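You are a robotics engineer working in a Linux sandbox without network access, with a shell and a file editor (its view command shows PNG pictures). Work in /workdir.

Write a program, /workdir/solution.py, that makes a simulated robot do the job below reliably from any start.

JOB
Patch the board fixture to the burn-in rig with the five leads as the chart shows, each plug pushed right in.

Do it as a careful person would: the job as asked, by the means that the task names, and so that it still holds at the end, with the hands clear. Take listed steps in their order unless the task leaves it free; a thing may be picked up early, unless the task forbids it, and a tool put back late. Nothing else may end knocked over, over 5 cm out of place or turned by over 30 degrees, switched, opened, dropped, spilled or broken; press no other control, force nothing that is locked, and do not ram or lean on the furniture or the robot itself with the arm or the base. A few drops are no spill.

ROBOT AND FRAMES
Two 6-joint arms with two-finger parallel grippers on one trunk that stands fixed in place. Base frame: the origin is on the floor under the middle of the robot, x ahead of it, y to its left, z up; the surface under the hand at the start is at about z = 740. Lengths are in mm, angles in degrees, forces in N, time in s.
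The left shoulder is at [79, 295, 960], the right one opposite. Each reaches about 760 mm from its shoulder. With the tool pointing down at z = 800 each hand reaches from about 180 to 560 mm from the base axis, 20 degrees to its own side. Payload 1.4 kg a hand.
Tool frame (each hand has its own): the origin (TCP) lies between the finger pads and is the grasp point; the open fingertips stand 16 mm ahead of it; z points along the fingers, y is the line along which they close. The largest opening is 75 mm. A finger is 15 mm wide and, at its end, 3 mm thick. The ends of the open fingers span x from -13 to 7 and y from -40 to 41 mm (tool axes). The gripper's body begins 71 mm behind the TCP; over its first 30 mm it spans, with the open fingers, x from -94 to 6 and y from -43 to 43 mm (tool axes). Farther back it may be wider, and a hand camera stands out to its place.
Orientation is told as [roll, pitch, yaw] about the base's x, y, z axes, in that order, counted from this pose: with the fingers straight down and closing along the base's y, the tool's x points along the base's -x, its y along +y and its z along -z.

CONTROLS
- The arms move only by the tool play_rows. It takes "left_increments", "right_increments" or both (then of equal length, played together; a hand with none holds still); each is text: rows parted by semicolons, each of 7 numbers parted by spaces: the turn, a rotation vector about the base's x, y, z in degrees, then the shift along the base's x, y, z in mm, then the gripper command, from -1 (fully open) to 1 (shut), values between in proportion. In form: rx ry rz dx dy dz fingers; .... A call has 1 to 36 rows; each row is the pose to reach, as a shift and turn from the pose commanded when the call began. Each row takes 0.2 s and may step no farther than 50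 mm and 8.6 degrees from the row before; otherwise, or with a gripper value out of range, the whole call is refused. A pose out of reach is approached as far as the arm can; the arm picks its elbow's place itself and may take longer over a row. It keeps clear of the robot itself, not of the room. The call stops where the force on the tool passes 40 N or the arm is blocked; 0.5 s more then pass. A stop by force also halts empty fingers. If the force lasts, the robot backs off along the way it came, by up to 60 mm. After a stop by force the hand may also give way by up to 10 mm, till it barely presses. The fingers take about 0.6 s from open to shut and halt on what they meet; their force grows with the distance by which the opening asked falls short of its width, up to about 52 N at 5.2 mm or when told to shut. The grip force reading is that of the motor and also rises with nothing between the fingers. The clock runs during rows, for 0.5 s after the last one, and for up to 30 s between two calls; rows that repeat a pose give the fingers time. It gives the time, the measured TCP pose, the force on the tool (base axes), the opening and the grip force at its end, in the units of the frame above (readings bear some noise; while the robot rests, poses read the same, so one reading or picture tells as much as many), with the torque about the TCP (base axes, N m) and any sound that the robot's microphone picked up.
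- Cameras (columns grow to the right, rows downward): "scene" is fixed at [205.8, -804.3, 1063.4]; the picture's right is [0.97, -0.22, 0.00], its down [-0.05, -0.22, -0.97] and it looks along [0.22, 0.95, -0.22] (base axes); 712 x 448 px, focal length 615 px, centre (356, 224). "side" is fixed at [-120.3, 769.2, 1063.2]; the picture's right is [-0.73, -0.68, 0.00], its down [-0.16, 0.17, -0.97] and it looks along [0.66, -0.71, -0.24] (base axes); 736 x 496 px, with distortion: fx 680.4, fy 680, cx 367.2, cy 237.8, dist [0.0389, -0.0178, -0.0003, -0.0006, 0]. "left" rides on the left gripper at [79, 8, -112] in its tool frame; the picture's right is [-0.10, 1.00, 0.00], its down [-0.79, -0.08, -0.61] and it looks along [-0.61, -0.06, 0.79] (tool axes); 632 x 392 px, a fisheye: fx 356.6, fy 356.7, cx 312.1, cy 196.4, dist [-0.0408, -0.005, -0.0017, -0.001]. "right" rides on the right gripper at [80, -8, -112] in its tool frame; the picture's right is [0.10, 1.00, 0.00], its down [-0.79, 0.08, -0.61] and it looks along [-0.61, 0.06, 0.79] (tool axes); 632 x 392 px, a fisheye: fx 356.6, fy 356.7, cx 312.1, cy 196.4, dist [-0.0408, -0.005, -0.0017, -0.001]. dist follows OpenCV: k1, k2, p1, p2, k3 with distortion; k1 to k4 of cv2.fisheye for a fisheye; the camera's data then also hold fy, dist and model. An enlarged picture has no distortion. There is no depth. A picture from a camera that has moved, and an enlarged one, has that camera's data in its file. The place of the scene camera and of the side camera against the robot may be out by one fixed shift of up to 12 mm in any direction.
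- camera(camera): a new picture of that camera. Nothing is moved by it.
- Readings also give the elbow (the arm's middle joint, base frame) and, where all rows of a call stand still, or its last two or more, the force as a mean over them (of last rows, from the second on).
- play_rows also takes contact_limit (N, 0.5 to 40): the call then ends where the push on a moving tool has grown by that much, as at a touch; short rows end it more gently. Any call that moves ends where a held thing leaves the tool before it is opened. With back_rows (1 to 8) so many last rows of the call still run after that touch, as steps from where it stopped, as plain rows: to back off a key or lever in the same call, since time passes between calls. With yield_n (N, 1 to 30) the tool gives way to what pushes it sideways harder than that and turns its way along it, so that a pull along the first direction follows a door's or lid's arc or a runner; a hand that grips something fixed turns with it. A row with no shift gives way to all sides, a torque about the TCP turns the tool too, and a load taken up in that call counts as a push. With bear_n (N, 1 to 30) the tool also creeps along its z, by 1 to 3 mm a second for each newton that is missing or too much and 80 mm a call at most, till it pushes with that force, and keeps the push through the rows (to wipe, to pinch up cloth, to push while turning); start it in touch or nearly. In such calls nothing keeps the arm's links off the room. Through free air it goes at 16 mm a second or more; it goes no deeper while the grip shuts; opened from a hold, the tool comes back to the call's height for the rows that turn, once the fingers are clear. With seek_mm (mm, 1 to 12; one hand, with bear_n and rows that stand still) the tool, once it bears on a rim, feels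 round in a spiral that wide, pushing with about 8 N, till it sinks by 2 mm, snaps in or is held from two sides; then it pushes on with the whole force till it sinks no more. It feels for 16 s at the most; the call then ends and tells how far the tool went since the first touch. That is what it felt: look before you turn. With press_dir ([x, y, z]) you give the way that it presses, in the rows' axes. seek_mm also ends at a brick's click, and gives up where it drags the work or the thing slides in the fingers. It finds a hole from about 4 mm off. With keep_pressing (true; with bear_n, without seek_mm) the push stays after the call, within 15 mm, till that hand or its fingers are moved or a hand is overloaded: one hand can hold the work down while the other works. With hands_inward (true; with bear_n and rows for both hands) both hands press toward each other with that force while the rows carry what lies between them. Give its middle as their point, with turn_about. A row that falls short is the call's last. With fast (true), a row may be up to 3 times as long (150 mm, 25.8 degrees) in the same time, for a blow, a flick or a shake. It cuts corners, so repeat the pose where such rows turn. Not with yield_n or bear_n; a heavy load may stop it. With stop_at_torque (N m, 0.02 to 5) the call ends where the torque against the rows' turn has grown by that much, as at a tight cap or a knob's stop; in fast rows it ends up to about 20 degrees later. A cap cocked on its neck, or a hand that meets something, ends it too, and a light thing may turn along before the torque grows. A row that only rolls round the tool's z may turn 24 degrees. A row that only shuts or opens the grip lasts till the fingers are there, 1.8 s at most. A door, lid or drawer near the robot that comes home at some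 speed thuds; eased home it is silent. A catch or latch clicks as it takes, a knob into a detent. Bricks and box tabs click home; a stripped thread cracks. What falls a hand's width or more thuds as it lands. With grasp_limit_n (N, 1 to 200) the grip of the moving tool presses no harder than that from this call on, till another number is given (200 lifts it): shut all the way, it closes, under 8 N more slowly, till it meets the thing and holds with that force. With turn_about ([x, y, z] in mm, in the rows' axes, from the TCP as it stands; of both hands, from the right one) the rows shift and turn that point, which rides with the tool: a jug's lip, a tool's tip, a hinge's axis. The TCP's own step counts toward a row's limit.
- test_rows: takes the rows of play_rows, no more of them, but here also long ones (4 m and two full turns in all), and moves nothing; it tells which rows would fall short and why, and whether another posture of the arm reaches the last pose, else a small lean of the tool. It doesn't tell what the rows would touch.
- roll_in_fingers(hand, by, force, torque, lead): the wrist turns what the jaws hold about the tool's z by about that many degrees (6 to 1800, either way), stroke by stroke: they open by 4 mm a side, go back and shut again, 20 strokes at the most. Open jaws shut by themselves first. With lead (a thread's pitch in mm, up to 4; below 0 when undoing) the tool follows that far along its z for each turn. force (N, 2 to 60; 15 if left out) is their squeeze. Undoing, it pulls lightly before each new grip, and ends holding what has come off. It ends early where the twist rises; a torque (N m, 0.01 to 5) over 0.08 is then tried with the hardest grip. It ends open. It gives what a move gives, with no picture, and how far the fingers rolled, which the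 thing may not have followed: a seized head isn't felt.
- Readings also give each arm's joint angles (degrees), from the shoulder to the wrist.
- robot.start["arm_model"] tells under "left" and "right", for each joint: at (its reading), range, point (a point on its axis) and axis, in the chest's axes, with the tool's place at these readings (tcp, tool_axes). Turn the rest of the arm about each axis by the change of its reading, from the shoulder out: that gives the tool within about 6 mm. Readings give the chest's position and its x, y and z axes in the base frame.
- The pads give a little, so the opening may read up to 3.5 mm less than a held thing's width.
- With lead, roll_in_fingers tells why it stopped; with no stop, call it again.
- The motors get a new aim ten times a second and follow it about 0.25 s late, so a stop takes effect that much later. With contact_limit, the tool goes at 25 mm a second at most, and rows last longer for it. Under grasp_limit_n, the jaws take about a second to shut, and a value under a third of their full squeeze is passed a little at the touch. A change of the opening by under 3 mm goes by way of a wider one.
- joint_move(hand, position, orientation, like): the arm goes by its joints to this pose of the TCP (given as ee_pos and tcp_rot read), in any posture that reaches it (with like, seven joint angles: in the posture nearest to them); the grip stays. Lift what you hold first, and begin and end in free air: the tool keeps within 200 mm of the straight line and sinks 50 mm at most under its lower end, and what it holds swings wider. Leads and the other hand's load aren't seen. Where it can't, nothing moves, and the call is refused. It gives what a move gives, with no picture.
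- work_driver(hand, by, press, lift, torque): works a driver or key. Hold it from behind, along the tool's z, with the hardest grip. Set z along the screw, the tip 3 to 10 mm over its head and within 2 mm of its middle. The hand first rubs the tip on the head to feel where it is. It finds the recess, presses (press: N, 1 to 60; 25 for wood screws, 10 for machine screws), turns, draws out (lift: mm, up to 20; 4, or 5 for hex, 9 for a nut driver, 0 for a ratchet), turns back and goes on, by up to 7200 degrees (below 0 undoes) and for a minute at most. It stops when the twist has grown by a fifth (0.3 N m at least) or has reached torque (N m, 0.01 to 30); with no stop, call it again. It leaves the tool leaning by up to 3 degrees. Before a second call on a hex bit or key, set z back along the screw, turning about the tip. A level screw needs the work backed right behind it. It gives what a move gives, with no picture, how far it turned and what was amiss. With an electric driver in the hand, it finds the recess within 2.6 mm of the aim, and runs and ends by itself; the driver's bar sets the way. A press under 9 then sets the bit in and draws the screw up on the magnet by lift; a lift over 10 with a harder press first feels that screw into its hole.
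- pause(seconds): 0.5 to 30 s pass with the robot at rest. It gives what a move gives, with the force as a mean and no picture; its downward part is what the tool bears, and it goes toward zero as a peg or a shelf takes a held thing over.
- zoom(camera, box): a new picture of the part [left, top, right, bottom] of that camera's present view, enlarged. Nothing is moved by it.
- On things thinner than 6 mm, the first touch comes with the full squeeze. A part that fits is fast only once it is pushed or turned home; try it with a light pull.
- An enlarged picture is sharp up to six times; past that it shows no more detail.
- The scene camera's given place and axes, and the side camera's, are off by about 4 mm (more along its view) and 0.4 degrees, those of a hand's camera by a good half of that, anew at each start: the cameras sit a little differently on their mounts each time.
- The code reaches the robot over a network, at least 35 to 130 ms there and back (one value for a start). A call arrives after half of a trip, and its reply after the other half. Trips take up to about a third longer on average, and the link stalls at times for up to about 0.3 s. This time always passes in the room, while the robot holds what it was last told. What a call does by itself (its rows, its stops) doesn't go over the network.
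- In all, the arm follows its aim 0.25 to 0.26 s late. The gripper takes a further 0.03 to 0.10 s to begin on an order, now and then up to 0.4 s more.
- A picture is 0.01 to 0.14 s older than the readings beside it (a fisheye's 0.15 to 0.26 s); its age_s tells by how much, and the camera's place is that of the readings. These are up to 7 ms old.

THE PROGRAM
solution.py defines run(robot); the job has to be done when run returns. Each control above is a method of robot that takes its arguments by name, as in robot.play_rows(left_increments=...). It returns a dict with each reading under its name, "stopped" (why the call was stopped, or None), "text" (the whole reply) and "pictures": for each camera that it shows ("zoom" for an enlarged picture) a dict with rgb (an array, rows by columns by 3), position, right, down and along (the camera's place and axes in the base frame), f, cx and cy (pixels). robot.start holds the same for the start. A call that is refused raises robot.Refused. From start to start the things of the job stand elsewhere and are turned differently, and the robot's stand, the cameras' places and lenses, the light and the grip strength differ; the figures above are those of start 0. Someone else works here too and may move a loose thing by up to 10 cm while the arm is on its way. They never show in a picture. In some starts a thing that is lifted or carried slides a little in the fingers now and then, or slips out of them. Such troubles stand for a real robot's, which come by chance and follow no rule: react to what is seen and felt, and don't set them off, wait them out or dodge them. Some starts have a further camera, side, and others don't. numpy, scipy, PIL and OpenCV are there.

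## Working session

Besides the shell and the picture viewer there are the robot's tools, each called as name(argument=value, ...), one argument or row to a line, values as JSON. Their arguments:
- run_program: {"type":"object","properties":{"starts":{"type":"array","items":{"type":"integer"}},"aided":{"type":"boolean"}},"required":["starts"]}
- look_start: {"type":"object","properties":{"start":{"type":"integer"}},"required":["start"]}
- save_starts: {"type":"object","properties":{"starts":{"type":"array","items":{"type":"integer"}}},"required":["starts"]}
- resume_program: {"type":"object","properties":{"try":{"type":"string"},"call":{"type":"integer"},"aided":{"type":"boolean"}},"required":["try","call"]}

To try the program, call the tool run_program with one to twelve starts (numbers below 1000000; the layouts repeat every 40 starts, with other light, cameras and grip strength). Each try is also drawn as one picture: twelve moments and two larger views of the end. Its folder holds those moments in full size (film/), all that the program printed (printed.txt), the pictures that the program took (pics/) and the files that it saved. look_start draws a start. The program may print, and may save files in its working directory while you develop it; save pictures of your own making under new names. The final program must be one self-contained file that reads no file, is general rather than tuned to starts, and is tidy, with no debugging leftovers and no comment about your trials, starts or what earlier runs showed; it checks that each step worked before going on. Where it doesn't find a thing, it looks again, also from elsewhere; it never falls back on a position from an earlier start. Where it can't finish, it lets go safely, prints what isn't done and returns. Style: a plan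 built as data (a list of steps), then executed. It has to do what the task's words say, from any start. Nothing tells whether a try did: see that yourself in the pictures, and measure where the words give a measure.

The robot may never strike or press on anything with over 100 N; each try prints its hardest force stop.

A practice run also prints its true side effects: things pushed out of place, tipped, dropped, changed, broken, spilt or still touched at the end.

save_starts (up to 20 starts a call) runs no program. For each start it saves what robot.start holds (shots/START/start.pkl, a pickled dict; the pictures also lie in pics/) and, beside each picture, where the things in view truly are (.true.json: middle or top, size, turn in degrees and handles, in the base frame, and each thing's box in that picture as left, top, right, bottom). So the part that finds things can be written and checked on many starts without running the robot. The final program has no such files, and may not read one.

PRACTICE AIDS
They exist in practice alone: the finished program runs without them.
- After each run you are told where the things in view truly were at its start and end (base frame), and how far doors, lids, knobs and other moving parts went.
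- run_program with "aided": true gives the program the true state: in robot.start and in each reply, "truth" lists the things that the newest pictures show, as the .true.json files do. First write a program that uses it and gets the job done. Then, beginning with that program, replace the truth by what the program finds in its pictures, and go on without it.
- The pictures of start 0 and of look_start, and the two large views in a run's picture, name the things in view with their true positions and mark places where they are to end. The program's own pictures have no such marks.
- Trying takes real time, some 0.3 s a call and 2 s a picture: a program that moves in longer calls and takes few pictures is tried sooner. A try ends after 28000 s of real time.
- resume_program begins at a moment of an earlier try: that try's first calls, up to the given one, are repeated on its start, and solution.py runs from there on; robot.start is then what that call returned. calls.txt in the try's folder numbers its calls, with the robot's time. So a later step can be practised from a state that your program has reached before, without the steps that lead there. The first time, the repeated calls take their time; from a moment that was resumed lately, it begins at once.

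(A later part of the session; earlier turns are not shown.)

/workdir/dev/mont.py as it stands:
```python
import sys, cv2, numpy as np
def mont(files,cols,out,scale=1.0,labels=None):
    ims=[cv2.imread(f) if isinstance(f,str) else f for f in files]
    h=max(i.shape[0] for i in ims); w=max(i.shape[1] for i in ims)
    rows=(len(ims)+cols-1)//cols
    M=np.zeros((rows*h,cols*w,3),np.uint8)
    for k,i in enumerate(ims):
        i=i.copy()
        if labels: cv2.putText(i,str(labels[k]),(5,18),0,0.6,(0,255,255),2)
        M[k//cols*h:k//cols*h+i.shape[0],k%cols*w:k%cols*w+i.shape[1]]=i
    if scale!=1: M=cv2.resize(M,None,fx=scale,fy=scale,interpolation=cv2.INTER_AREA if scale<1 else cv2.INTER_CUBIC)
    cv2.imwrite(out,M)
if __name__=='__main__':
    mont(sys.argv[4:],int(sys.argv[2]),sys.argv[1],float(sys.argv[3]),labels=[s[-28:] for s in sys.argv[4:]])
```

```bash
cd /workdir && cat src/c_board.py src/d_site.py
```

```text
# ---------------------------------------------------------------- fitting outlines

def jacobian(function, x, step=0.02):
    base = function(x)
    return base, np.stack([(function(x + step * e) - base) / step for e in np.eye(len(x))], -1)


def edge_strength(image, pixels, normals, signs, offsets):
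    """How much of an edge lies at each offset along the normals.

    Sign 1: brighter outward, -1: darker outward, 0: any change of colour, 2: a bright line.
    """
    spots = pixels[:, None] + normals[:, None] * offsets[None, :, None]
    outer, inner = sample(image, spots + normals[:, None]), sample(image, spots - normals[:, None])
    change, signs = outer - inner, signs[:, None]
    strength = np.where(signs == 0, np.sqrt((change ** 2).mean(-1)), change.mean(-1) * signs)
    if (signs == 2).any():
        line = (2 * sample(image, spots) - outer - inner).mean(-1)
        strength = np.where(signs == 2, line, strength)
    return strength


def fit_outline(view, outline, signs, x, spread, reaches, faint=3.0, usable=True):
    """Draws the parameters of outline(x) -> (pixels, normals) onto the picture's edges.

    Gives the parameters, their covariance and which points found their edge.
    """
    x, first, image = np.array(x, float), np.array(x, float), view.smooth(0.8)
    prior = np.diag(np.asarray(spread, float) ** -2.0)
    for reach in reaches:
        pixels, normals = outline(x)
        offsets = np.arange(-reach - 0.5, reach + 0.6, 0.25)
        strength = edge_strength(image, pixels, normals, signs, offsets)
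        rows, inner = np.arange(len(pixels)), strength[:, 1:-1]
        peaks = (inner >= strength[:, :-2]) & (inner > strength[:, 2:])
        worth = np.sqrt(np.maximum(inner, 0)) * peaks * np.exp(-(offsets[1:-1] / reach) ** 2 / 2)
        best = worth.argmax(1) + 1
        before, top, after = (strength[rows, best + k] for k in (-1, 0, 1))
        found = offsets[best] + 0.125 * (after - before) / np.maximum(2 * top - before - after, 1e-3)
        seen = (worth.max(1) > faint ** 0.5) & view.inside(pixels, reach + 2) & usable
        miss, jac = jacobian(lambda y: ((outline(y)[0] - pixels) * normals).sum(1) - found, x)
        step = np.zeros(len(x))
        for scale in np.geomspace(reach, max(0.35, reach / 8), 8):
            weight = seen / (1 + ((miss + jac @ step) / scale) ** 2) ** 2 / 0.8 ** 2
            information = jac.T @ (jac * weight[:, None]) + prior
            step = -np.linalg.solve(information, jac.T @ (weight * miss) + prior @ (x - first))
        x += step
    return x, np.linalg.inv(information), seen & (np.abs(miss + jac @ step) < 1.0)


def best_shift(view, pixels, normals, signs, reach, stride):
    """The shift in the picture that lays an outline best on edges, and its score."""
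    image = np.log(view.smooth(0.7 * stride + 0.3) + 20)
    steps = np.arange(-(reach // stride), reach // stride + 1) * stride
    shifts = np.stack(np.meshgrid(steps, steps), -1).reshape(-1, 2)
    spots, across = pixels[None] + shifts[:, None], normals[None] * stride
    change = sample(image, spots + across) - sample(image, spots - across)
    strength = np.where(signs == 0, np.abs(change).mean(-1), change.mean(-1) * np.sign(signs))
    score = (np.tanh(strength / 0.12) * view.inside(spots)).mean(1)
    return shifts[score.argmax()], score.max()


def circle(count):
    angles = np.arange(count) * 2 * np.pi / count
    return np.c_[np.cos(angles), np.sin(angles), np.zeros(count)]


# ---------------------------------------------------------------- the two socket panels

PANEL_STEP = 25.0   # the rig's face above the fixture's


class Panel:
    """A row of labelled sockets; origin in the middle one, x away from the labels, z up."""

    DISC, RING, LABEL_AT, LABEL_SIZE = 7.4, 2.6, -18.0, np.array([10.15, 33.1, 0.0])

    def __init__(self, count, pitch):
        self.count, self.pitch, self.pose = count, pitch, None
        self.sockets = np.outer(np.arange(count) - count // 2, [0.0, pitch, 0.0])
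        points, normals, signs = [circle(20) * self.DISC], [circle(20)], [1] * 20
        for normal, many in zip(circle(4), (8, 4, 8, 4)):
            along = np.outer(np.linspace(-0.4, 0.4, many), np.cross(UP, normal))
            points.append((normal / 2 + along) * self.LABEL_SIZE + [self.LABEL_AT, 0, 0])
            normals.append(np.tile(normal, (many, 1)))
            signs += [-1] * many
        self.points = (self.sockets[:, None] + np.vstack(points)).reshape(-1, 3)
        self.normals = np.tile(np.vstack(normals), (count, 1))
        self.signs = np.tile(signs, count)
        self.owner = np.repeat(np.arange(count), len(signs))

    def outline(self, view, pose):
        """Pixels and outward normals of discs and labels, with the panel at pose in the camera."""
        pixels = view.pixels(pose.out(self.points))
        along = view.pixels(pose.out(self.points + 0.1 * np.cross(UP, self.normals))) - pixels
        return pixels, unit(along[:, ::-1] * [-1, 1])


def outlines(view, panels, poses):
    return [np.vstack(part) for part in zip(*(p.outline(view, pose) for p, pose in zip(panels, poses)))]


def top_down(view, z, low, high, scale=1.0):
    """The picture as a map of the level plane at z; rows run along x and columns along y."""
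    xs, ys = (np.arange(low[i], high[i], 1 / scale) for i in (0, 1))
    points = np.stack([*np.meshgrid(xs, ys, indexing="ij"), np.full((len(xs), len(ys)), z)], -1)
    pixels = view.project(points)
    visible = view.inside(pixels) & (view.pose.into(points)[..., 2] > 20)
    return sample(view.smooth(0.5), pixels), visible, points


def find_rows(view, z):
    """Rows of evenly spaced dark discs, as lists of pixels from right to left."""
    image, visible, points = top_down(view, z, (200, -420), (800, 420))
    grey = cv2.GaussianBlur(np.log(image.mean(-1) + 20), (0, 0), 0.8)
    steps = [ndimage.shift(grey, -10.5 * d[:2], order=1) - ndimage.shift(grey, -4.8 * d[:2], order=1)
             for d in circle(12)]
    response = np.sort(steps, 0)[:4].mean(0) * ndimage.minimum_filter(visible, 21)
    response = cv2.GaussianBlur(response, (0, 0), 1.5)
    peaks = (response == ndimage.maximum_filter(response, 15)) & (response > 0.04)
    spots, rows = points[peaks], {}
    for i, j in itertools.permutations(range(len(spots)), 2):
        step = spots[j] - spots[i]
        if not (27 < norm(step) < 52 and step[1] > abs(step[0])):
            continue
        chain = [i, j]
        for _ in range(2):
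            while True:
                gaps = np.linalg.norm(spots - 2 * spots[chain[-1]] + spots[chain[-2]], axis=1)
                if gaps.min() > 4.5:
                    break
                chain.append(gaps.argmin())
            chain.reverse()
        rows[tuple(chain)] = response[peaks][chain].sum()
    return [view.project(spots[list(c)]) for c in sorted(rows, key=rows.get, reverse=True)]


def swung(pose, x, about):
    """A pose shifted by x[:3] and turned by x[3:6] about a point."""
    turn = rot(x[3:6])
    return Pose(turn @ (pose.p - about) + about + x[:3], turn @ pose.R)


def track(view, panels, reach, spread=(8, 8, 8, 2, 2, 2), first=2.0):
    """Corrects the view's pose on the panels; gives the share of their outline that was found."""
    seen_from = [view.pose.inverse() @ panel.pose for panel in panels]
    signs = np.concatenate([panel.signs for panel in panels])
    sockets = np.vstack([p.out(panel.sockets) for p, panel in zip(seen_from, panels)])
    middle = sockets[np.argsort(np.abs(view.pixels(sockets) - view.size / 2).sum(1))[:3]].mean(0)
    per_mm = view.focal[0] / middle[2]

    def outline(x):
        return outlines(view, panels, [swung(p, x, middle) for p in seen_from])

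    pixels, normals = outline(np.zeros(6))
    near = view.inside(pixels, 0)
    if near.sum() < 30:
        return 0.0, None
    stride = max(1.5, 0.5 * per_mm)
    shift = best_shift(view, pixels[near], normals[near], signs[near], reach * per_mm, stride)[0]
    reaches = np.maximum(np.geomspace(first, 0.3, 6) * per_mm, 1.5)
    x, cov, found = fit_outline(view, outline, signs, np.r_[shift / per_mm, 0, 0, 0, 0], spread, reaches)
    view.pose = panels[0].pose @ swung(seen_from[0], x, middle).inverse()
    return found.sum() / max(view.inside(outline(x)[0], 4).sum(), 30), (middle + x[:3], cov)


def place_panels(view, panels, poses, rows=()):
    """Fits both panels' poses to a view, first to these rows of discs if any are given.

    Gives the fixture's pose, the rig's place and turn against it, their weights and the share found.
    """
    gap = poses[0].inverse() @ poses[1]
    start = np.r_[np.zeros(6), gap.p[:2], PANEL_STEP, heading(gap.R[:, 0])]
    spread = np.array([30, 30, 30, 6, 6, 6, 30, 30, 0.3, 5])

    def placed(x):
        fixture = swung(poses[0], x, poses[0].p)
        return fixture, fixture @ Pose(x[6:9], rot([0, 0, x[9]]))

    def misses(x):
        pixels = [view.project(p.out(panel.sockets)) - row for p, panel, row in zip(placed(x), panels, rows)]
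        return np.r_[np.vstack(pixels).ravel(), (x - start) / spread]

    def outline(x):
        return outlines(view, panels, [view.pose.inverse() @ p for p in placed(x)])

    x, cov, found = fit_outline(view, outline, np.concatenate([p.signs for p in panels]),
                                least_squares(misses, start).x if rows else start, spread, (3, 2, 1.5, 1.5))
    return placed(x)[0], x[6:], 1 / np.diag(cov)[6:], found.mean()


# ---------------------------------------------------------------- the bench

TABLE, FIXTURE_TOP = 740.0, 771.0


class Bench:
    """Where the panels stand and how the arms err, fitted to views of the panels."""

    def __init__(self, body):
        self.body, self.sightings, self.gaps = body, [], []
        self.fixture, self.rig = self.panels = Panel(5, 40.0), Panel(7, 36.0)

    def note(self, arm, view, middle, cov):
        """Takes up a view whose pose has been tracked on the panels."""
        cov = cov + np.diag([1.0, 1.0, 1.0, 0.2, 0.2, 0.2]) ** 2
        self.sightings.append((arm, arm.joints, arm.weight_torques(arm.joints),
                               self.fixture.pose.inverse() @ view.pose, middle,
                               np.linalg.cholesky(np.linalg.inv(cov)).T))

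    def place(self, origin, yaw):
        weights = np.array([weight for _, weight in self.gaps])
        gap = np.average([gap for gap, _ in self.gaps], axis=0, weights=weights)
        self.fixture.pose = Pose(origin, rot([0, 0, yaw]))
        self.rig.pose = self.fixture.pose @ Pose(gap[:3], rot([0, 0, gap[3]]))

    def refit(self):
        arms, rad = self.body.arms, np.pi / 180
        x = np.r_[self.fixture.pose.p, heading(self.fixture.pose.R[:, 0]), arms[0].errors, arms[1].errors]
        prior = np.r_[x[:2], FIXTURE_TOP, x[3], Arm.ERROR_PRIOR, Arm.ERROR_PRIOR]
        spread = np.r_[100, 100, 1.0, 30, Arm.ERROR_SPREAD, Arm.ERROR_SPREAD]
        for turn in range(4):
            rows, misses = [np.diag(1 / spread)], [(x - prior) / spread]
            for arm, joints, torques, seen, middle, whiten in self.sightings:
                tool, points, axes = arm.chain(joints + arm.errors[:6] + torques @ arm.errors[6:])
                camera, truly = tool @ arm.mount, self.fixture.pose @ seen
                spot, first = camera.out(middle), 4 + 8 * arms.index(arm)
                by_joint = np.c_[rad * np.cross(axes, spot - points), axes].T
                to_camera, jac = np.kron(np.eye(2), camera.R.T), np.zeros((6, len(x)))
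                jac[:3, :3], jac[:, 3] = -np.eye(3), -np.r_[rad * np.cross(UP, spot - x[:3]), UP]
                jac[:, first:first + 8] = np.c_[by_joint, by_joint @ torques]
                miss = whiten @ to_camera @ np.r_[spot - truly.out(middle), unrot(camera.R @ truly.R.T)]
                trust = (1 + (miss @ miss / 16 if turn else 0)) ** -0.5
                rows.append(trust * whiten @ to_camera @ jac)
                misses.append(trust * miss)
            x -= np.linalg.lstsq(np.vstack(rows), np.concatenate(misses), rcond=None)[0]
            arms[0].errors, arms[1].errors = x[4:12].copy(), x[12:].copy()
            self.place(x[:3], x[3])
        return np.array([norm(m) for m in misses[1:]])

    def corners(self, margin):
        """Points round both socket rows."""
        return np.vstack([panel.pose.out(panel.sockets[[0, -1]] + [u, v, 0]) for panel in self.panels
                          for u in (-25 - margin, 10 + margin) for v in (-18 - margin, 18 + margin)])

    def discover(self, view):
        """Finds the panels in a view that shows all their sockets."""
        rows = find_rows(view, FIXTURE_TOP + PANEL_STEP / 2)
        for pair in itertools.product(*([r for r in rows if len(r) == p.count] for p in self.panels)):
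            ends = [view.on_height(row, FIXTURE_TOP + PANEL_STEP / 2) for row in pair]
            poses = [Pose(e.mean(0), rot([0, 0, heading(e[-1] - e[0]) - 90])) for e in ends]
            fixture, gap, weight, share = place_panels(view, self.panels, poses, pair)
            if share > 0.7 and 50 < gap[0] < 250:
                self.gaps.append((gap, weight))
                self.place(fixture.p, heading(fixture.R[:, 0]))
                return

    def sight(self, arm, view):
        """Learns from a view of the panels; true if they were found in it."""
        if self.fixture.pose is None:
            self.discover(view)
        if self.fixture.pose is None:
            return False
        expected, sockets = view.pose, self.fixture.pose.out(self.fixture.sockets)
        starts = [expected]
        for row in find_rows(view, FIXTURE_TOP):
            if len(row) == self.fixture.count:
                def misses(x):
                    pixels = view.pixels(swung(expected, x, sockets[2]).into(sockets))
                    return np.r_[(pixels - row).ravel(), x / [15, 15, 15, 2, 2, 2]]
                starts.insert(-1, swung(expected, least_squares(misses, np.zeros(6)).x, sockets[2]))
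        for view.pose, reach in itertools.product(starts, (2, 14)):
            track(view, self.panels, reach, first=5.0)
            share, fit = track(view, self.panels, 2)
            if share > 0.78:
                self.gaps.append(place_panels(view, self.panels, [p.pose for p in self.panels])[1:3])
                self.note(arm, view, *fit)
                self.refit()
                return True
        return False


def set_mount(arm, view):
    """Corrects the camera's place on the hand by the outline of the open fingers."""
    half, lines = arm.width / 2 + 0.2, []
    for s in (1, -1):
        lines += [([-14.7, s * half, 6], [-36.2, s * half, -24], [-1, 0, 0], 10),
                  ([6, s * (half + 3.4), 12], [6, s * (half + 7), -8], [0, s, 0], 10),
                  ([6, s * (half + 9.7), -16], [6, s * (half + 18.3), -36], [0, s, 0], 6),
                  ([5, s * (half + 1), 16], [5, s * (half + 2), 16], [0, 0, 1], 3)]
    points = np.vstack([np.linspace(a, b, n) for a, b, _, n in lines])
    along = np.vstack([[unit(np.subtract(b, a))] * n for a, b, _, n in lines])
    outward = np.vstack([[out] * n for _, _, out, n in lines])

    def outline(x):
        pixels, ahead, outside = (view.pixels(arm.told_mount.into(points + d) - x)
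                                  for d in (0, along, outward))
        normals = unit((ahead - pixels)[:, ::-1] * [1, -1])
        return pixels, normals * np.sign(((outside - pixels) * normals).sum(1))[:, None]

    signs, per_mm = np.ones(len(points)), view.focal[0] / 150
    shift = best_shift(view, *outline(np.zeros(3)), signs, 6 * per_mm, 0.4 * per_mm)[0]
    x, _, found = fit_outline(view, outline, signs, np.r_[-shift / per_mm, 0], [2, 2, 4],
                              np.array([1.6, 1.2, 0.8, 0.6]) * per_mm)
    if found.mean() > 0.5:
        arm.mount = arm.told_mount @ Pose(x, np.eye(3))
    return found.mean() > 0.5


def viewpoint(arm, target, yaw, dip, distance, pixel=(312, 80), roll=0.0):
    """The tool's pose at which its camera has the target at a pixel, looking along yaw and dip."""
    along = rot([0, 0, yaw]) @ rot([0, dip, 0])[:, 0]
    ray = arm.mount.R @ arm.fisheye.rays(pixel)
    turn = Rotation.align_vectors([along, -UP], [ray, [1, 0, 0.3]], weights=[1e4, 1])[0].as_matrix()
    turn = rot(along * roll) @ turn
    return Pose(target - along * distance - turn @ arm.mount.p, turn)
```

```bash
cd /workdir && cat src/e_plug.py dev/dbg.py dev/mk.sh dev/ld.py
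```

```text
# ---------------------------------------------------------------- plugs

class Plug:
    """The outline of a plug; origin in its middle, z toward the tip, x and y across its flats."""

    TIP, FRONT, REAR, END = 26.0, 12.0, -16.0, -26.0
    HALF, ROUND, PIN, POINT, COLLAR, TAIL = 6.0, 2.0, 1.72, 1.05, 4.22, 2.76
    # The part that each point of the outline belongs to.
    PARTS = np.array(["pin"] * 20 + ["relief"] * 16 + ["side"] * 24 + ["front"] * 8
                     + ["rear"] * 4 + ["tip"] * 5 + ["end"] * 2)

    @classmethod
    def outline(cls, view, pose):
        """Pixels and outward normals of the silhouette, with the plug at pose in the camera."""
        eye, inner = pose.into(np.zeros(3)), cls.HALF - cls.ROUND
        toward = unit(eye * [1, 1, 0])
        aside = np.cross(UP, toward)
        points, normals = [], []
        for heights, radii in ((np.linspace(cls.FRONT + 2, cls.TIP - 2.5, 10), np.full(10, cls.PIN)),
                               (np.linspace(cls.REAR - 1, cls.END + 1, 8),
                                np.linspace(cls.COLLAR, cls.TAIL, 10)[1:-1])):
            for side in (aside, -aside):
                points.append(np.outer(heights, UP) + np.outer(radii, side))
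                normals.append(np.tile(side, (len(heights), 1)))
        for side in (aside, -aside):
            corner = inner * np.tanh(40 * side) + cls.ROUND * side
            points.append(np.outer(np.linspace(cls.FRONT - 2.2, cls.REAR + 2.2, 12), UP) + corner)
            normals.append(np.tile(side, (12, 1)))
        rims = ((cls.FRONT, 1, [-4, -3.4, -2.8, -2.2, 2.2, 2.8, 3.4, 4], inner, cls.ROUND),
                (cls.REAR, -1, [-4.2, -3.8, 3.8, 4.2], inner, cls.ROUND),
                (cls.TIP, 1, [-0.6, -0.3, 0, 0.3, 0.6], cls.POINT, 0), (cls.END, -1, [-2.2, 2.2], 1.5, 0))
        for height, sign, across, half, radius in rims:
            normal = sign * unit(np.cross(eye - height * UP, aside))
            way, offsets = np.sign(normal @ toward) * toward, np.outer(across, aside)
            depth = np.full(len(across), half)
            if radius:
                depth = np.clip(((half + 0.3 - offsets * np.sign(way)) / (np.abs(way) + 1e-6)).min(1), 0, 9) - 0.3
            points.append((height - sign * radius) * UP + radius * normal + offsets + np.outer(depth, way))
            normals.append(np.tile(normal, (len(across), 1)))
        points, normals = np.vstack(points), np.vstack(normals)
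        pixels = view.pixels(pose.out(points))
        return pixels, unit(view.pixels(pose.out(points + 0.1 * normals)) - pixels)


def plug_axes(pin, across):
    """Axes of a plug with this direction of its pin and a flat facing about across."""
    pin = unit(pin)
    across = unit(across - (across @ pin) * pin)
    return np.c_[np.cross(across, pin), across, pin]


def fit_plug(view, pose, spread, reaches, parts=None):
    """Fits a plug's pose in the camera to the picture; spread is in mm and degrees in its own axes.

    Gives the pose and the share of the outline that was found.
    """
    usable = np.isin(Plug.PARTS, parts) if parts else np.ones(len(Plug.PARTS), bool)
    per_mm = view.focal[0] / pose.p[2]

    def outline(x):
        return Plug.outline(view, pose @ Pose(x[:3], rot(x[3:])))

    x, _, found = fit_outline(view, outline, np.zeros(len(usable)), np.zeros(6), spread,
                              np.maximum(np.array(reaches) * per_mm, 1.5), usable=usable)
    return pose @ Pose(x[:3], rot(x[3:])), found[usable].mean()


def match_plug(view, poses, reach, parts=None, keep=3):
    """Slides plugs at these poses in the camera over the picture, by up to reach mm.

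    Gives the best matches as (score, pose); the score tells how well the edges' directions agree.
    """
    usable = np.isin(Plug.PARTS, parts) if parts else np.ones(len(Plug.PARTS), bool)
    scale = min(1.0, 2.5 * np.mean([pose.p[2] for pose in poses]) / view.focal[0])
    small = cv2.resize(view.smooth(0.6 / scale), None, fx=scale, fy=scale, interpolation=cv2.INTER_AREA)
    down, right = np.gradient(np.log(small + 20), axis=(0, 1))
    field = ((right + 1j * down) ** 2).mean(-1)
    field = (field / (np.abs(field) + 0.008 ** 2)).astype(np.complex64)
    span = int(reach * scale * view.focal[0] / poses[0].p[2]) + 1
    field, matches = np.pad(field, 2 * span), []
    for pose in poses:
        pixels, normals = (part[usable] for part in Plug.outline(view, pose))
        corners = np.floor(pixels * scale).astype(int) + span
        score = np.zeros((2 * span + 1, 2 * span + 1), np.float32)
        for (column, row), turn in zip(corners, ((normals @ [1, -1j]) ** 2).astype(np.complex64)):
            patch = field[max(row, 0):max(row + 2 * span + 1, 0), max(column, 0):max(column + 2 * span + 1, 0)]
            if patch.shape == score.shape:
                score += (patch * turn).real
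        score = cv2.GaussianBlur(score, (0, 0), 0.8) / usable.sum()
        shift = (np.array(np.unravel_index(score.argmax(), score.shape))[::-1] - span) / scale
        ray, before = view.rays(view.pixels(pose.p) + shift), unit(pose.p)
        matches.append((score.max(), Pose(ray * norm(pose.p), rot(np.degrees(np.cross(before, ray))) @ pose.R)))
    return sorted(matches, key=lambda match: -match[0])[:keep]
import pickle
np.set_printoptions(precision=1,suppress=True,linewidth=200)
LOG=[]; DBG={'tag':None,'truth':None,'n':0}
_call,_pic=Body.call,Body.picture
def call(s,control,**kw):
    r=_call(s,control,**kw); DBG['n']+=1
    LOG.append(('move',{a.name:a.aim.copy() for a in s.arms},{k:v for k,v in r.items() if k not in('pictures','text')}))
    odd=[(k,r[k]) for k in r if 'reach' in k or 'short' in k or 'sound' in k or 'heard' in k]
    if r['stopped'] or odd: print('  STOP call',DBG['n'],r['stopped'],odd)
    return r
def picture(s,name,box=None):
    r=s.robot.camera(camera=name) if box is None else s.robot.zoom(camera=name,box=box)
    DBG['truth']=r.get('truth'); DBG['n']+=1
    LOG.append(('pic',DBG['n'],name,DBG['tag'],{a.name:dict(q=a.joints.copy(),tool=(a.pose.p,a.pose.R),cam=((a.pose@a.mount).p,(a.pose@a.mount).R),mount=(a.mount.p,a.mount.R),width=a.width,aim=a.aim.copy(),errors=a.errors.copy()) for a in s.arms},r.get('truth')))
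    return r['pictures'][name if box is None else 'zoom']
Body.call,Body.picture=call,picture
def save(robot,extra=None):
    pickle.dump(({**robot.start,'extra':extra},LOG),open('log.pkl','wb'))
#!/bin/bash
cd /workdir; cat src/[a-y]_*.py dev/dbg.py "$@" > solution.py; python -c "import solution"
import sys,glob,json,pickle,cv2,numpy as np
np.set_printoptions(precision=2,suppress=True,linewidth=200)
def src(*names):
    return ''.join(open(f).read() for n in names for f in glob.glob('/workdir/src/%s_*.py'%n))
def loadd(f):
    d=json.load(open(f.replace('.png','.json'))); d['rgb']=cv2.imread(f)[...,::-1].copy(); return d
def loadrun(run):
    d='/workdir/runs/%s/'%run; st,log=pickle.load(open(d+'log.pkl','rb'))
    fs=[f for f in sorted(glob.glob(d+'pics/*.png'),key=lambda f:int(f.split('/')[-1].split('_')[0])) if '/000_' not in f]
    pics=[e for e in log if e[0]=='pic']; fs=fs[len(fs)-len(pics):]
    return st,log,[dict(file=f,cam=e[2],tag=e[3],arms=e[4],truth=e[5]) for f,e in zip(fs,pics)]
def draw(view,pix,ok=None,im=None):
    im=view.rgb[...,::-1].copy() if im is None else im
    for i,p in enumerate(pix):
        if np.abs(p).max()<5000: cv2.circle(im,tuple(int(v) for v in (p-.5)*16),12,(0,255,0) if ok is None or ok[i] else (0,0,255),-1,cv2.LINE_AA,4)
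    return im
from mont import mont
```

```bash
cd /workdir && cat dev/j1.py dev/x2.py
```

```text
SLANT=55.0
def outward(arm,p): return heading(p-arm.points[0])
def park(arm): return Pose([230,arm.side*370,1030],slanted(0,30))
VIEWS=[(25,48,380,(312,80),0),(0,50,330,(312,80),0),(0,58,310,(312,80),-65),(10,56,310,(312,80),55),(-25,50,320,(312,80),-20),(45,48,320,(200,80),0),(15,38,320,(420,85),0)]
def survey(b,bench):
    b.travel({a:park(a) for a in b.arms})
    for a in b.arms: set_mount(a,b.look(a)); a.grip=1
    for a in b.arms:
        for yaw,dip,dist,px,roll in VIEWS:
            known=bench.fixture.pose is not None
            pts=bench.corners(10 if sum(s[0] is a for s in bench.sightings)>1 else 30) if known else np.array([[x,y,785.] for x in(380,620) for y in(-240,270)])
            C=pts.mean(0)
            T=viewpoint(a,C,outward(a,C)+a.side*yaw,dip,dist,(312+a.side*(px[0]-312),px[1]),a.side*roll)
            if a.joints_for(T)[1]<3: continue
            b.travel({a:T}); DBG['tag']='survey'; ok=bench.sight(a,b.look(a,pts))
            if not ok: print('nosight',a.name,yaw)
        b.travel({a:park(a)})
    print('fix',bench.fixture.pose.p,heading(bench.fixture.pose.R[:,0]),'gap',(bench.fixture.pose.inverse()@bench.rig.pose).p)
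def tplugs(c): return [np.array(t['centre']) for t in DBG['truth'] if t['name']==c+' plug']
def tnear(c,p):
    L=[t for t in DBG['truth'] if t['name']==c+' plug']
    if not L: return None
    t=min(L,key=lambda t:norm(t['centre']-p)); return t['centre'],t['tilt']
GRIP=np.array([-0.5,0,14.8])
def sink(b,a,G,step=3,size=.9):
    path=b.line(a,G,step=step); return b.play({a:b.shaken(path,size)+b.settling(path[-1],.85)[8:]})
def box(P,r): return P+np.array([[x,y,z] for x in(-r,r) for y in(-r,r) for z in (-r/3,r/3)])
def best_fit(v,poses,reach,spread,parts=None):
    fits=[fit_plug(v,g,spread,(1.5,1,.7,.5,.3),parts) for _,g in match_plug(v,poses,reach,parts)]
    return max(fits,key=lambda f:f[1])
def pick(b,a,c,T0,which=0):
    P=[np.array(t['centre']) for t in T0 if t['name']==c+' plug']; L=[np.array(t['centre']) for t in T0 if t['name']==c+' lead'][0]
    d=np.cross(UP,P[0]-P[1]); d*=np.sign(d@(P[0]-L)); d=unit(d*[1,1,0]); p=sorted(P,key=lambda p:p[0])[which]
    def grasp(p,d): R=slanted(heading(-d),SLANT-90); return Pose(p-R@GRIP,R)
    a.grip=1-2*30/75
    b.travel({a:grasp(p,d).moved([0,0,120])}); DBG['tag']=('hover',c)
    for h,reach in ((50,20),(17,6)):
        b.move(a,grasp(p,d).moved([0,0,h]),settle=True); v=b.look(a,box(p,22+reach))
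        g,sh=best_fit(v,[v.pose.inverse()@Pose(p,plug_axes(level(heading(d)+t),UP)) for t in range(-9,10,3)],reach,[5,5,5,1,3,1])
        H=v.pose@g; p=H.p; d=unit(H.R[:,2]*[1,1,0]); print('hover',H.p,heading(d),'%.2f'%sh,tnear(c,p))
    G=grasp(p,d); sink(b,a,G.moved([0,0,-.5])); print('touch',a.pose.p-G.p,a.force)
    v=b.look(a,box(p,25)); g,sh=best_fit(v,[v.pose.inverse()@Pose(p,plug_axes(d,UP))],4,[5,5,5,1,3,1]); print('low',(a.mount@g).p,(v.pose@g).p,'%.2f'%sh)
    b.fingers(a,0); print('width',a.width,a.pose.p-G.p)
    DBG['tag']=('held',c); v=b.look(a,box(p,25)); g,sh=fit_plug(v,g,[1,1,2,1,2,1],(2,1.5,1,.5,.3),['pin','relief','front','rear','tip','end']); H=a.mount@g; print('held',H.p,np.degrees(np.arctan2(H.R[0,2],H.R[2,2])),'%.2f'%sh); a.held=g
    b.move(a,G.moved([0,0,120]))
def upright(a,yaw):
    R=slanted(yaw,SLANT); H=a.mount@a.held; pin=R@H.R[:,2]
    return rot(np.degrees(np.cross(pin,-UP)))@R,H.out([0,0,26])
def measure(b,a,panel,k,c,learn=0,say=''):
    S=panel.pose.out(panel.sockets[k]); H=a.pose@a.mount@a.held; side=a.pose.R[:,1]
    v=b.look(a,[H.out([0,0,-30]),S-UP*8,S+side*45,S-side*45]); own=v.pose
    for reach in (3,10):
        v.pose=own@a.slack; sh,fit=track(v,[panel],reach,(4,4,4,.5,.5,.5))
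        if sh>.55: a.slack=own.inverse()@v.pose; break
    g,ps=fit_plug(v,a.held,[2,2,2,1.5,1.5,2],(1.5,1,.5,.3)); a.held=a.held.toward(g,learn)
    H=v.pose@a.held; tip=H.out([0,0,26])-S; f=rot([0,0,heading(a.pose.R[:,2])]); G=a.mount@g
    if say is not None: print('  ',say,'tip',np.round(tip@f,2).tolist(),'tilt',(np.degrees(H.R[:,2])@f)[:2],'sh %.2f %.2f'%(sh,ps),'in',G.p,'F',a.force@f,tnear(c,S))
    now=a.pose; return swung(now,np.r_[-tip,np.degrees(np.cross(H.R[:,2],a.wantpin))],(now@a.mount@a.held).out([0,0,26])),tip@f
def stroke(b,a,G,depths,forces,size=.9):
    tip=(a.mount@a.held).out([0,0,26])
    path=[a.pushing(a.joints_for(G.moved([0,0,-d]),a.aim)[0],tip,-UP*F) for d,F in zip(depths,forces)]
    return b.play({a:b.shaken(path,size)+path[-1:]*2})
def seat(b,a,panel,k,c,yaw,tilt=0):
    a.slack=Pose([0,0,0],np.eye(3)); a.wantpin=rot(rot([0,0,yaw])@[0,tilt,0])@-UP
    S=panel.pose.out(panel.sockets[k]); R,tip=upright(a,yaw); G=Pose(S-R@tip,R); DBG['tag']=('insert',c,panel.count,k); u=level(yaw)
    b.move(a,G.moved([0,0,50])); b.move(a,G.moved([0,0,18]),settle=True)
    G,t=measure(b,a,panel,k,c,.5,'high')
    for n,ahead in enumerate((-.7,-.7,1,-2.5,2.5,-4)):
        b.move(a,G.moved([0,0,7]),settle=True); G,t=measure(b,a,panel,k,c,.4,'hover')
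        stroke(b,a,G.moved(u*ahead),[-5,-4,-3,-2,-1.3,-.6,0,.6,1.2,1.8,2.4,3,3.3,3.6,4,4,4],[0]*11+[1,2,3,4,5,5])
        G2,t=measure(b,a,panel,k,c,0,'try%d'%n)
        if t[2]<-2: break
    else: return False
    for F in (6,8,10):
        d=np.linspace(-t[2],16,10); stroke(b,a,G2,[*d,16,16],[F]*12); G2,t=measure(b,a,panel,k,c,0,'push%d'%F)
        if t[2]<-13.4: break
    return G2
def run(robot):
    b=Body(robot); bench=Bench(b); L,R=b.arms
    try:
        T0=robot.start['truth']; survey(b,bench)
        a,c,panel,yaw=L,'blue',bench.fixture,-20
        pick(b,a,c,T0)
        S=panel.pose.out(panel.sockets[3]); b.travel({a:Pose(S+[0,60,160],slanted(yaw,SLANT))})
        for panel,k,yaw,tilt in ((bench.fixture,3,-20,0),(bench.fixture,4,-20,4),(bench.fixture,2,-20,-4),(bench.rig,4,-42,0),(bench.rig,6,-35,2)):
            print('SEAT',panel.count,k,tilt); G=seat(b,a,panel,k,c,yaw,tilt)
            if G:
                stroke(b,a,G,[15,14,14,14],[3,0,0,0],.7); measure(b,a,panel,k,c,0,'relax')
                stroke(b,a,G,[14]*6,[-1,-2,-3,-3,-3,-3],.7); measure(b,a,panel,k,c,0,'pull3')
                for F in (5,8):
                    stroke(b,a,G,np.linspace(14,4,10),[-F]*10); G,t=measure(b,a,panel,k,c,0,'pull%d'%F)
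                    if t[2]>-7: break
                stroke(b,a,G,np.linspace(-t[2],-6,8),np.linspace(-F,0,8))
            b.move(a,a.pose.moved([0,0,60]))
    finally: save(robot,[(p.pose.p,p.pose.R) for p in bench.panels])
```

```bash
cd /workdir && cat dev/j0.py dev/x1.py dev/u7.py dev/u1.py; ls runs; ls shots/0 shots/0/pics
```

```text
SLANT=53.0
HANG=np.array([320.,0,1320])
def outward(arm,p): return heading(p-arm.points[0])
def park(arm): return Pose([230,arm.side*370,1030],slanted(0,30))
VIEWS=[(25,48,380,(312,80),0),(0,50,330,(312,80),0),(0,58,310,(312,80),-65),(10,56,310,(312,80),55),(-25,50,320,(312,80),-20),(45,48,320,(200,80),0),(15,38,320,(420,85),0)]
def survey(b,bench):
    b.travel({a:park(a) for a in b.arms})
    for a in b.arms: print(set_mount(a,b.look(a)),a.mount.p-a.told_mount.p); a.grip=1
    for a in b.arms:
        for yaw,dip,dist,px,roll in VIEWS:
            known=bench.fixture.pose is not None
            pts=bench.corners(10 if sum(s[0] is a for s in bench.sightings)>1 else 30) if known else np.array([[x,y,785.] for x in(380,620) for y in(-240,270)])
            C=pts.mean(0)
            T=viewpoint(a,C,outward(a,C)+a.side*yaw,dip,dist,(312+a.side*(px[0]-312),px[1]),a.side*roll)
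            if a.joints_for(T)[1]<3: print('skip',a.name,yaw); continue
            b.travel({a:T}); DBG['tag']='survey'; ok=bench.sight(a,b.look(a,pts))
            if not ok: print('nosight',a.name,yaw)
        b.travel({a:park(a)})
    print('resid',bench.refit()); print('fix',bench.fixture.pose.p,heading(bench.fixture.pose.R[:,0]),'gap',(bench.fixture.pose.inverse()@bench.rig.pose).p)
    for a in b.arms: print(a.name,np.round(a.errors,2))
def tplugs(c): return [np.array(t['centre']) for t in DBG['truth'] if t['name']==c+' plug']
def tinfo(c): return [(t['centre'],t['tilt']) for t in DBG['truth'] if t['name']==c+' plug']
def pick(b,a,c,T0):
    P=[np.array(t['centre']) for t in T0 if t['name']==c+' plug']; L=[np.array(t['centre']) for t in T0 if t['name']==c+' lead'][0]
    d=np.cross(UP,P[0]-P[1]); d*=np.sign(d@(P[0]-L)); d=unit(d*[1,1,0]); p=min(P,key=lambda p:p[0])
    for sl in (0,15,-15,30):
        R=slanted(heading(d),sl); G=Pose(p-d*1-R@[-3,0,11],R)
        if a.joints_for(G)[1]>4 and a.joints_for(G.moved([0,0,50]))[1]>2: break
    a.grip=1-2*34/75
    b.travel({a:G.moved([0,0,110])}); b.move(a,G.moved([0,0,30]),settle=True); DBG['tag']=('hover',c); b.look(a,p+[[-35,-35,0],[35,35,0],[35,-35,0],[-35,35,0]])
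    path=b.line(a,G,step=4); b.play({a:[q+SHAKE*(-1)**i*0.9 for i,q in enumerate(path) for _ in (0,1)]+b.settling(path[-1],0.7)})
    print('pick err',a.pose.p-G.p); b.fingers(a,0); print('width',a.width)
    b.move(a,G.moved([0,0,110]))
def toward_other(a): return level(outward(a,HANG)-a.side*90)
def hang_pose(a,flat,z=1255):
    yaw=outward(a,HANG)
    if flat: return Pose(HANG,slanted(yaw,95))
    R=slanted(yaw,60)@rot([0,0,a.side*90]); e=unit(R@[-.8,0,-.6]*[1,1,0])
    return Pose([*(HANG-e*55)[:2],z],R)
GRIP=np.array([5.5,0,9.0])
def seen(v,P,across):
    g=v.pose.inverse()@Pose(P,plug_axes(-UP,across)); px,n=Plug.outline(v,g); pm=v.focal[0]/g.p[2]
    sh,sc=best_shift(v,px,n,np.zeros(len(px)),14*pm,.4*pm); g=g.moved(np.r_[sh/pm,0])
    g,share=fit_plug(v,g,[12,3,3,5,2,20],(3,2,1.5,1,.7,.5,.3)); return g,share
def catch(b,a,c):
    yaw=outward(a,HANG); R=slanted(yaw,SLANT); u=level(yaw); P=HANG-[0,0,360]
    b.call('pause',seconds=2)
    DBG['tag']=('dangle',c); b.look(a); print('pred',P,tinfo(c)); P=min(tplugs(c),key=lambda p:p[2]); first=1
    for back in (70,25,0):
        b.move(a,Pose(P-R@GRIP-u*back,R),settle=True,step=15); v=b.look(a,P+[[0,0,-45],[0,0,45]]); T=min(tplugs(c),key=lambda p:p[2])
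        g,share=seen(v,P,R[:,1]); H=v.pose@g; P=H.p; print('seen',P,H.R[:,2]*57,'%.2f'%share,'truth',T,'in tool',a.pose.into(P))
    b.fingers(a,0); print('width',a.width)
    DBG['tag']=('held',c); v=b.look(a,P+[[0,0,-36],[0,0,36]]); H=a.mount@g; H.p[1]=0; phi=np.degrees(np.arcsin(min(1,(a.width+1.05)/16.97)))-45
    g=a.mount.inverse()@Pose(H.p,plug_axes(H.R[:,2]*[1,0,1],np.array([0,1.,0]))@rot([0,0,max(phi,0)]))
    held,sh=fit_plug(v,g,[3,3,3,4,3,2],(3,2,1.5,1,.5,.3),['pin','relief','front','rear','tip','end']); H=a.mount@held
    print('held',H.p,H.R[:,2]*100,sh,'truth',a.pose.into(min(tplugs(c),key=lambda p:p[2]))); a.held=held
def ready(a,back=110):
    yaw=outward(a,HANG); return Pose(HANG-[0,0,360]-level(yaw)*back,slanted(yaw,SLANT))
def takeup(b,bench,c,A,T0):
    B=b.other(A); pick(b,A,c,T0); B.grip=-1
    b.travel({A:Pose([300,A.side*200,1150],slanted(outward(A,HANG),70))}); b.travel({A:hang_pose(A,True),B:ready(B)})
    catch(b,B,c); ya=outward(A,HANG)
    b.travel({A:Pose(HANG-level(ya)*100+[0,0,-130],slanted(ya,80)),B:hang_pose(B,False,1080)})
    b.travel({A:Pose(HANG-level(ya)*100+[0,0,-190],slanted(ya,65)),B:hang_pose(B,False)}); DBG['tag']='swap'; b.look(A); b.fingers(A,75); b.move(A,A.aimed.moved(-level(ya)*60)); b.look(A); b.move(A,ready(A,130))
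    catch(b,A,c)
    b.travel({a:Pose(HANG-level(outward(a,HANG))*110+[60,0,-320],slanted(outward(a,HANG),SLANT)) for a in b.arms}); b.picture('scene')
def measure(b,a,bench,panel,k,c,reach=3):
    S=panel.pose.out(panel.sockets[k]); H=a.pose@a.mount@a.held; side=a.pose.R[:,1]
    v=b.look(a,[H.out([0,0,-32]),S-UP*8,S+side*45,S-side*45]); sh,fit=track(v,[panel],reach,(4,4,4,.5,.5,.5))
    a.held,ps=fit_plug(v,a.held,[1,1,1,1.5,1.5,2],(1.5,1,.5,.3),['pin','relief','front','rear','tip','end'])
    H=v.pose@a.held; tip=H.out([0,0,26])-S; f=rot([0,0,heading(a.pose.R[:,2])])
    Ht=a.mount@a.held
    print('   tip',np.round(tip@f,2).tolist(),'tilt',(np.degrees(H.R[:,2])@f)[:2],'sh %.2f %.2f'%(sh,ps),'inhand',Ht.p,'F',a.force@f,'truth',[(np.array(p)-S-UP*26,t) for p,t in tinfo(c) if norm(np.array(p)-S)<60])
    return tip,H.R[:,2]
def upright(a,yaw):
    R=slanted(yaw,SLANT); H=a.mount@a.held; pin=R@H.R[:,2]
    return rot(np.degrees(np.cross(pin,-UP)))@R,H.out([0,0,26])
def insert_test(b,bench,a,panel,k,c,yaw):
    S=panel.pose.out(panel.sockets[k]); R,tip=upright(a,yaw); G=Pose(S-R@tip,R); DBG['tag']=('insert',c,panel.count,k)
    b.move(a,G.moved([0,0,60])); b.move(a,G.moved([0,0,14]),settle=True)
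    for h in (6,6):
        t,pin=measure(b,a,bench,panel,k,c,6); now=a.pose; T=swung(now,np.r_[UP*h-t,np.degrees(np.cross(pin,-UP))],now.out(tip)); b.move(a,T,settle=True)
    t,pin=measure(b,a,bench,panel,k,c); now=a.pose; G=now.moved(-t); q0=a.joints_for(G,a.aim)[0]
    path=b.line(a,G.moved([0,0,-3]),step=1.5); b.play({a:[q+SHAKE*(-1)**i*0.9 for i,q in enumerate(path) for _ in (0,1)]+b.settling(path[-1],0.7)})
    for F in (0,2,4,6,8,10,12,14,17,20):
        t,pin=measure(b,a,bench,panel,k,c)
        if t[2]<-13.3 and F>6: break
        q=a.pushing(a.joints_for(G.moved([0,0,min(t[2],0)-2]),a.aim)[0],tip,-UP*F); print('F',F)
        if not b.play({a:[q]*4}): break
    t,pin=measure(b,a,bench,panel,k,c)
    b.play({a:[a.joints_for(a.pose,a.aim)[0]]*3}); measure(b,a,bench,panel,k,c)
    b.fingers(a,26); b.move(a,a.pose.moved(-a.pose.R[:,2]*40)); DBG['tag']='after'; b.look(a,[S+UP*50,S-UP*10]); print(tinfo(c),S)
    b.move(a,a.pose.moved([0,0,70])); b.travel({a:park(a)})
def run(robot):
    b=Body(robot); bench=Bench(b); L,R=b.arms
    try:
        T0=robot.start['truth']; survey(b,bench)
        for c,A,kr,kf in (('white',R,0,1),):
            takeup(b,bench,c,A,T0)
            S=bench.rig.pose.out(bench.rig.sockets[kr])
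            b.travel({L:Pose(S+[-50,50,150],slanted(-35,SLANT)),R:Pose(S+[-90,-130,150],slanted(25,SLANT))})
            insert_test(b,bench,L,bench.rig,kr,c,-35)
            insert_test(b,bench,R,bench.fixture,kf,c,20)
            b.picture('scene')
    finally: save(robot,[(p.pose.p,p.pose.R) for p in bench.panels])
def run(robot):
    b=Body(robot); bench=Bench(b); L,R=b.arms
    try:
        T0=robot.start['truth']; survey(b,bench)
        a,c,panel,k,yaw=L,'blue',bench.fixture,3,-20
        pick(b,a,c,T0)
        S=panel.pose.out(panel.sockets[k]); R,tip=upright(a,yaw); G=Pose(S-R@tip,R); DBG['tag']=('insert',c,panel.count,k)
        b.travel({a:G.moved([0,60,130])}); b.move(a,G.moved([0,0,60])); b.move(a,G.moved([0,0,10]),settle=True)
        for h in (4,4,4):
            t,pin=measure(b,a,panel,k,c,6); b.move(a,swung(a.aimed,np.r_[UP*h-t,np.degrees(np.cross(pin,-UP))],a.aimed.out(tip)),settle=True)
        t,pin=measure(b,a,panel,k,c); G=a.aimed.moved(-t); b.picture('scene',[200,150,480,330]); b.picture('side')
        print('call',DBG['n'])
        sink(b,a,G.moved([0,0,-5]),1.5)
        for F in (0,2,4,6,8,10,12,14):
            t,pin=measure(b,a,panel,k,c)
            if t[2]<-13.3 and F>6: break
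            q=a.pushing(a.joints_for(G.moved([0,0,min(t[2],0)-2]),a.aim)[0],tip,-UP*F); print('F',F)
            if not b.play({a:[q]*4}): break
        t,pin=measure(b,a,panel,k,c)
        b.play({a:[a.joints_for(a.pose,a.aim)[0]]*3}); measure(b,a,panel,k,c)
        b.fingers(a,26); b.move(a,a.pose.moved(-a.pose.R[:,2]*40)); DBG['tag']='after'; b.look(a,[S+UP*50,S-UP*10]); print(tnear(c,S),S)
        b.picture('scene')
    finally: save(robot,[(p.pose.p,p.pose.R) for p in bench.panels])
from ld import *
exec(src('a','b'))
st=pickle.load(open('/workdir/shots/0/start.pkl','rb'))
A,B=[Arm(st,n) for n in HANDS]
print(A.zero,A.home.p,A.points[:,[0,1,2]])
def hang(h,up,rho):
    R=slanted(h+180,-35-up); pin=R@[.819,0,.574]
    return rot(pin*rho)@R
for H in ((300,60),(340,100),(320,180),(380,220)):
  for z in (1150,1210):
    print('H',H,z,'A radial',round(heading(np.array([*H,0])-A.points[0])),'B radial',round(heading(np.array([*H,0])-B.points[0])))
    for up in (0,20,40):
      for rho in (30,60,80):
        print('   up',up,'rho',rho,' '.join('%4d'%max(-99,A.solve(Pose(np.array([*H,z])+level(h)*40,hang(h,up,rho)))[1]) for h in range(-60,-170,-15)))
from ld import *
exec(src('a','b'))
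res={}
for s in range(30):
    st=pickle.load(open('/workdir/shots/%d/start.pkl'%s,'rb'))
    arms=[Arm(st,n) for n in HANDS]
    T=[]
    for f in glob.glob('/workdir/shots/%d/pics/*.true.json'%s):
        for t in json.load(open(f))['things']:
            if not any(t['name']==u['name'] and t['centre']==u['centre'] for u in T): T.append(t)
    line=''
    for c in ('red','white','yellow','blue','black'):
        P=[np.array(t['centre']) for t in T if t['name']==c+' plug']; L=[np.array(t['centre']) for t in T if t['name']==c+' lead']
        d=np.cross(UP,P[0]-P[1]); d*=np.sign(d@(P[0]-L[0])); d=unit(d*[1,1,0]); a=arms[c in('red','white')]
        best=[]
        for p in sorted(P,key=lambda p:-p[0]):
            r=-99
            for rho in (0,-8,8):
                R=rot(d*rho)@slanted(heading(-d),-35); G=Pose(p-R@[0,0,15],R)
                r=max(r,min(a.solve(G)[1],a.solve(G.moved([0,0,40]))[1]))
            best.append(r)
        res[s,c]=best
        line+=' %s(%3d,%4d,%4d) %3d %3d |'%(c[:3],*max(P,key=lambda p:p[0])[:2],heading(d),*best)
    print(s,line)
for c in ('red','white','yellow','blue','black'): print(c,np.mean([v[0]>5 for k,v in res.items() if k[1]==c]),np.mean([max(v)>5 for k,v in res.items() if k[1]==c]))
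a=arms[0]
print('map: left arm, headings -150..-30')
for y in (120,220,320):
  for x in (250,350,450,500,550,600):
    print(x,y,' '.join('%4d'%max(-99,min(a.solve(Pose(np.array([x,y,z])-slanted(h+180,-35)@[0,0,15],slanted(h+180,-35)))[1] for z in (746,790))) for h in range(-165,-30,15)))
003_start0
004_start0
005_start0
006_start0
007_start1
007_start11
007_start6
008_start12
008_start2
009_start12
009_start2
010_start0
011_start0
011_start40
011_start80
012_start1
013_start0
014_start0
015_start0
016_start0
017_start0
017_start41
018_start0
shots/0:
pics
start.pkl

shots/0/pics:
000_left.json
000_left.png
000_left.true.json
000_right.json
000_right.png
000_right.true.json
000_scene.json
000_scene.png
000_scene.true.json
000_side.json
000_side.png
000_side.true.json
```

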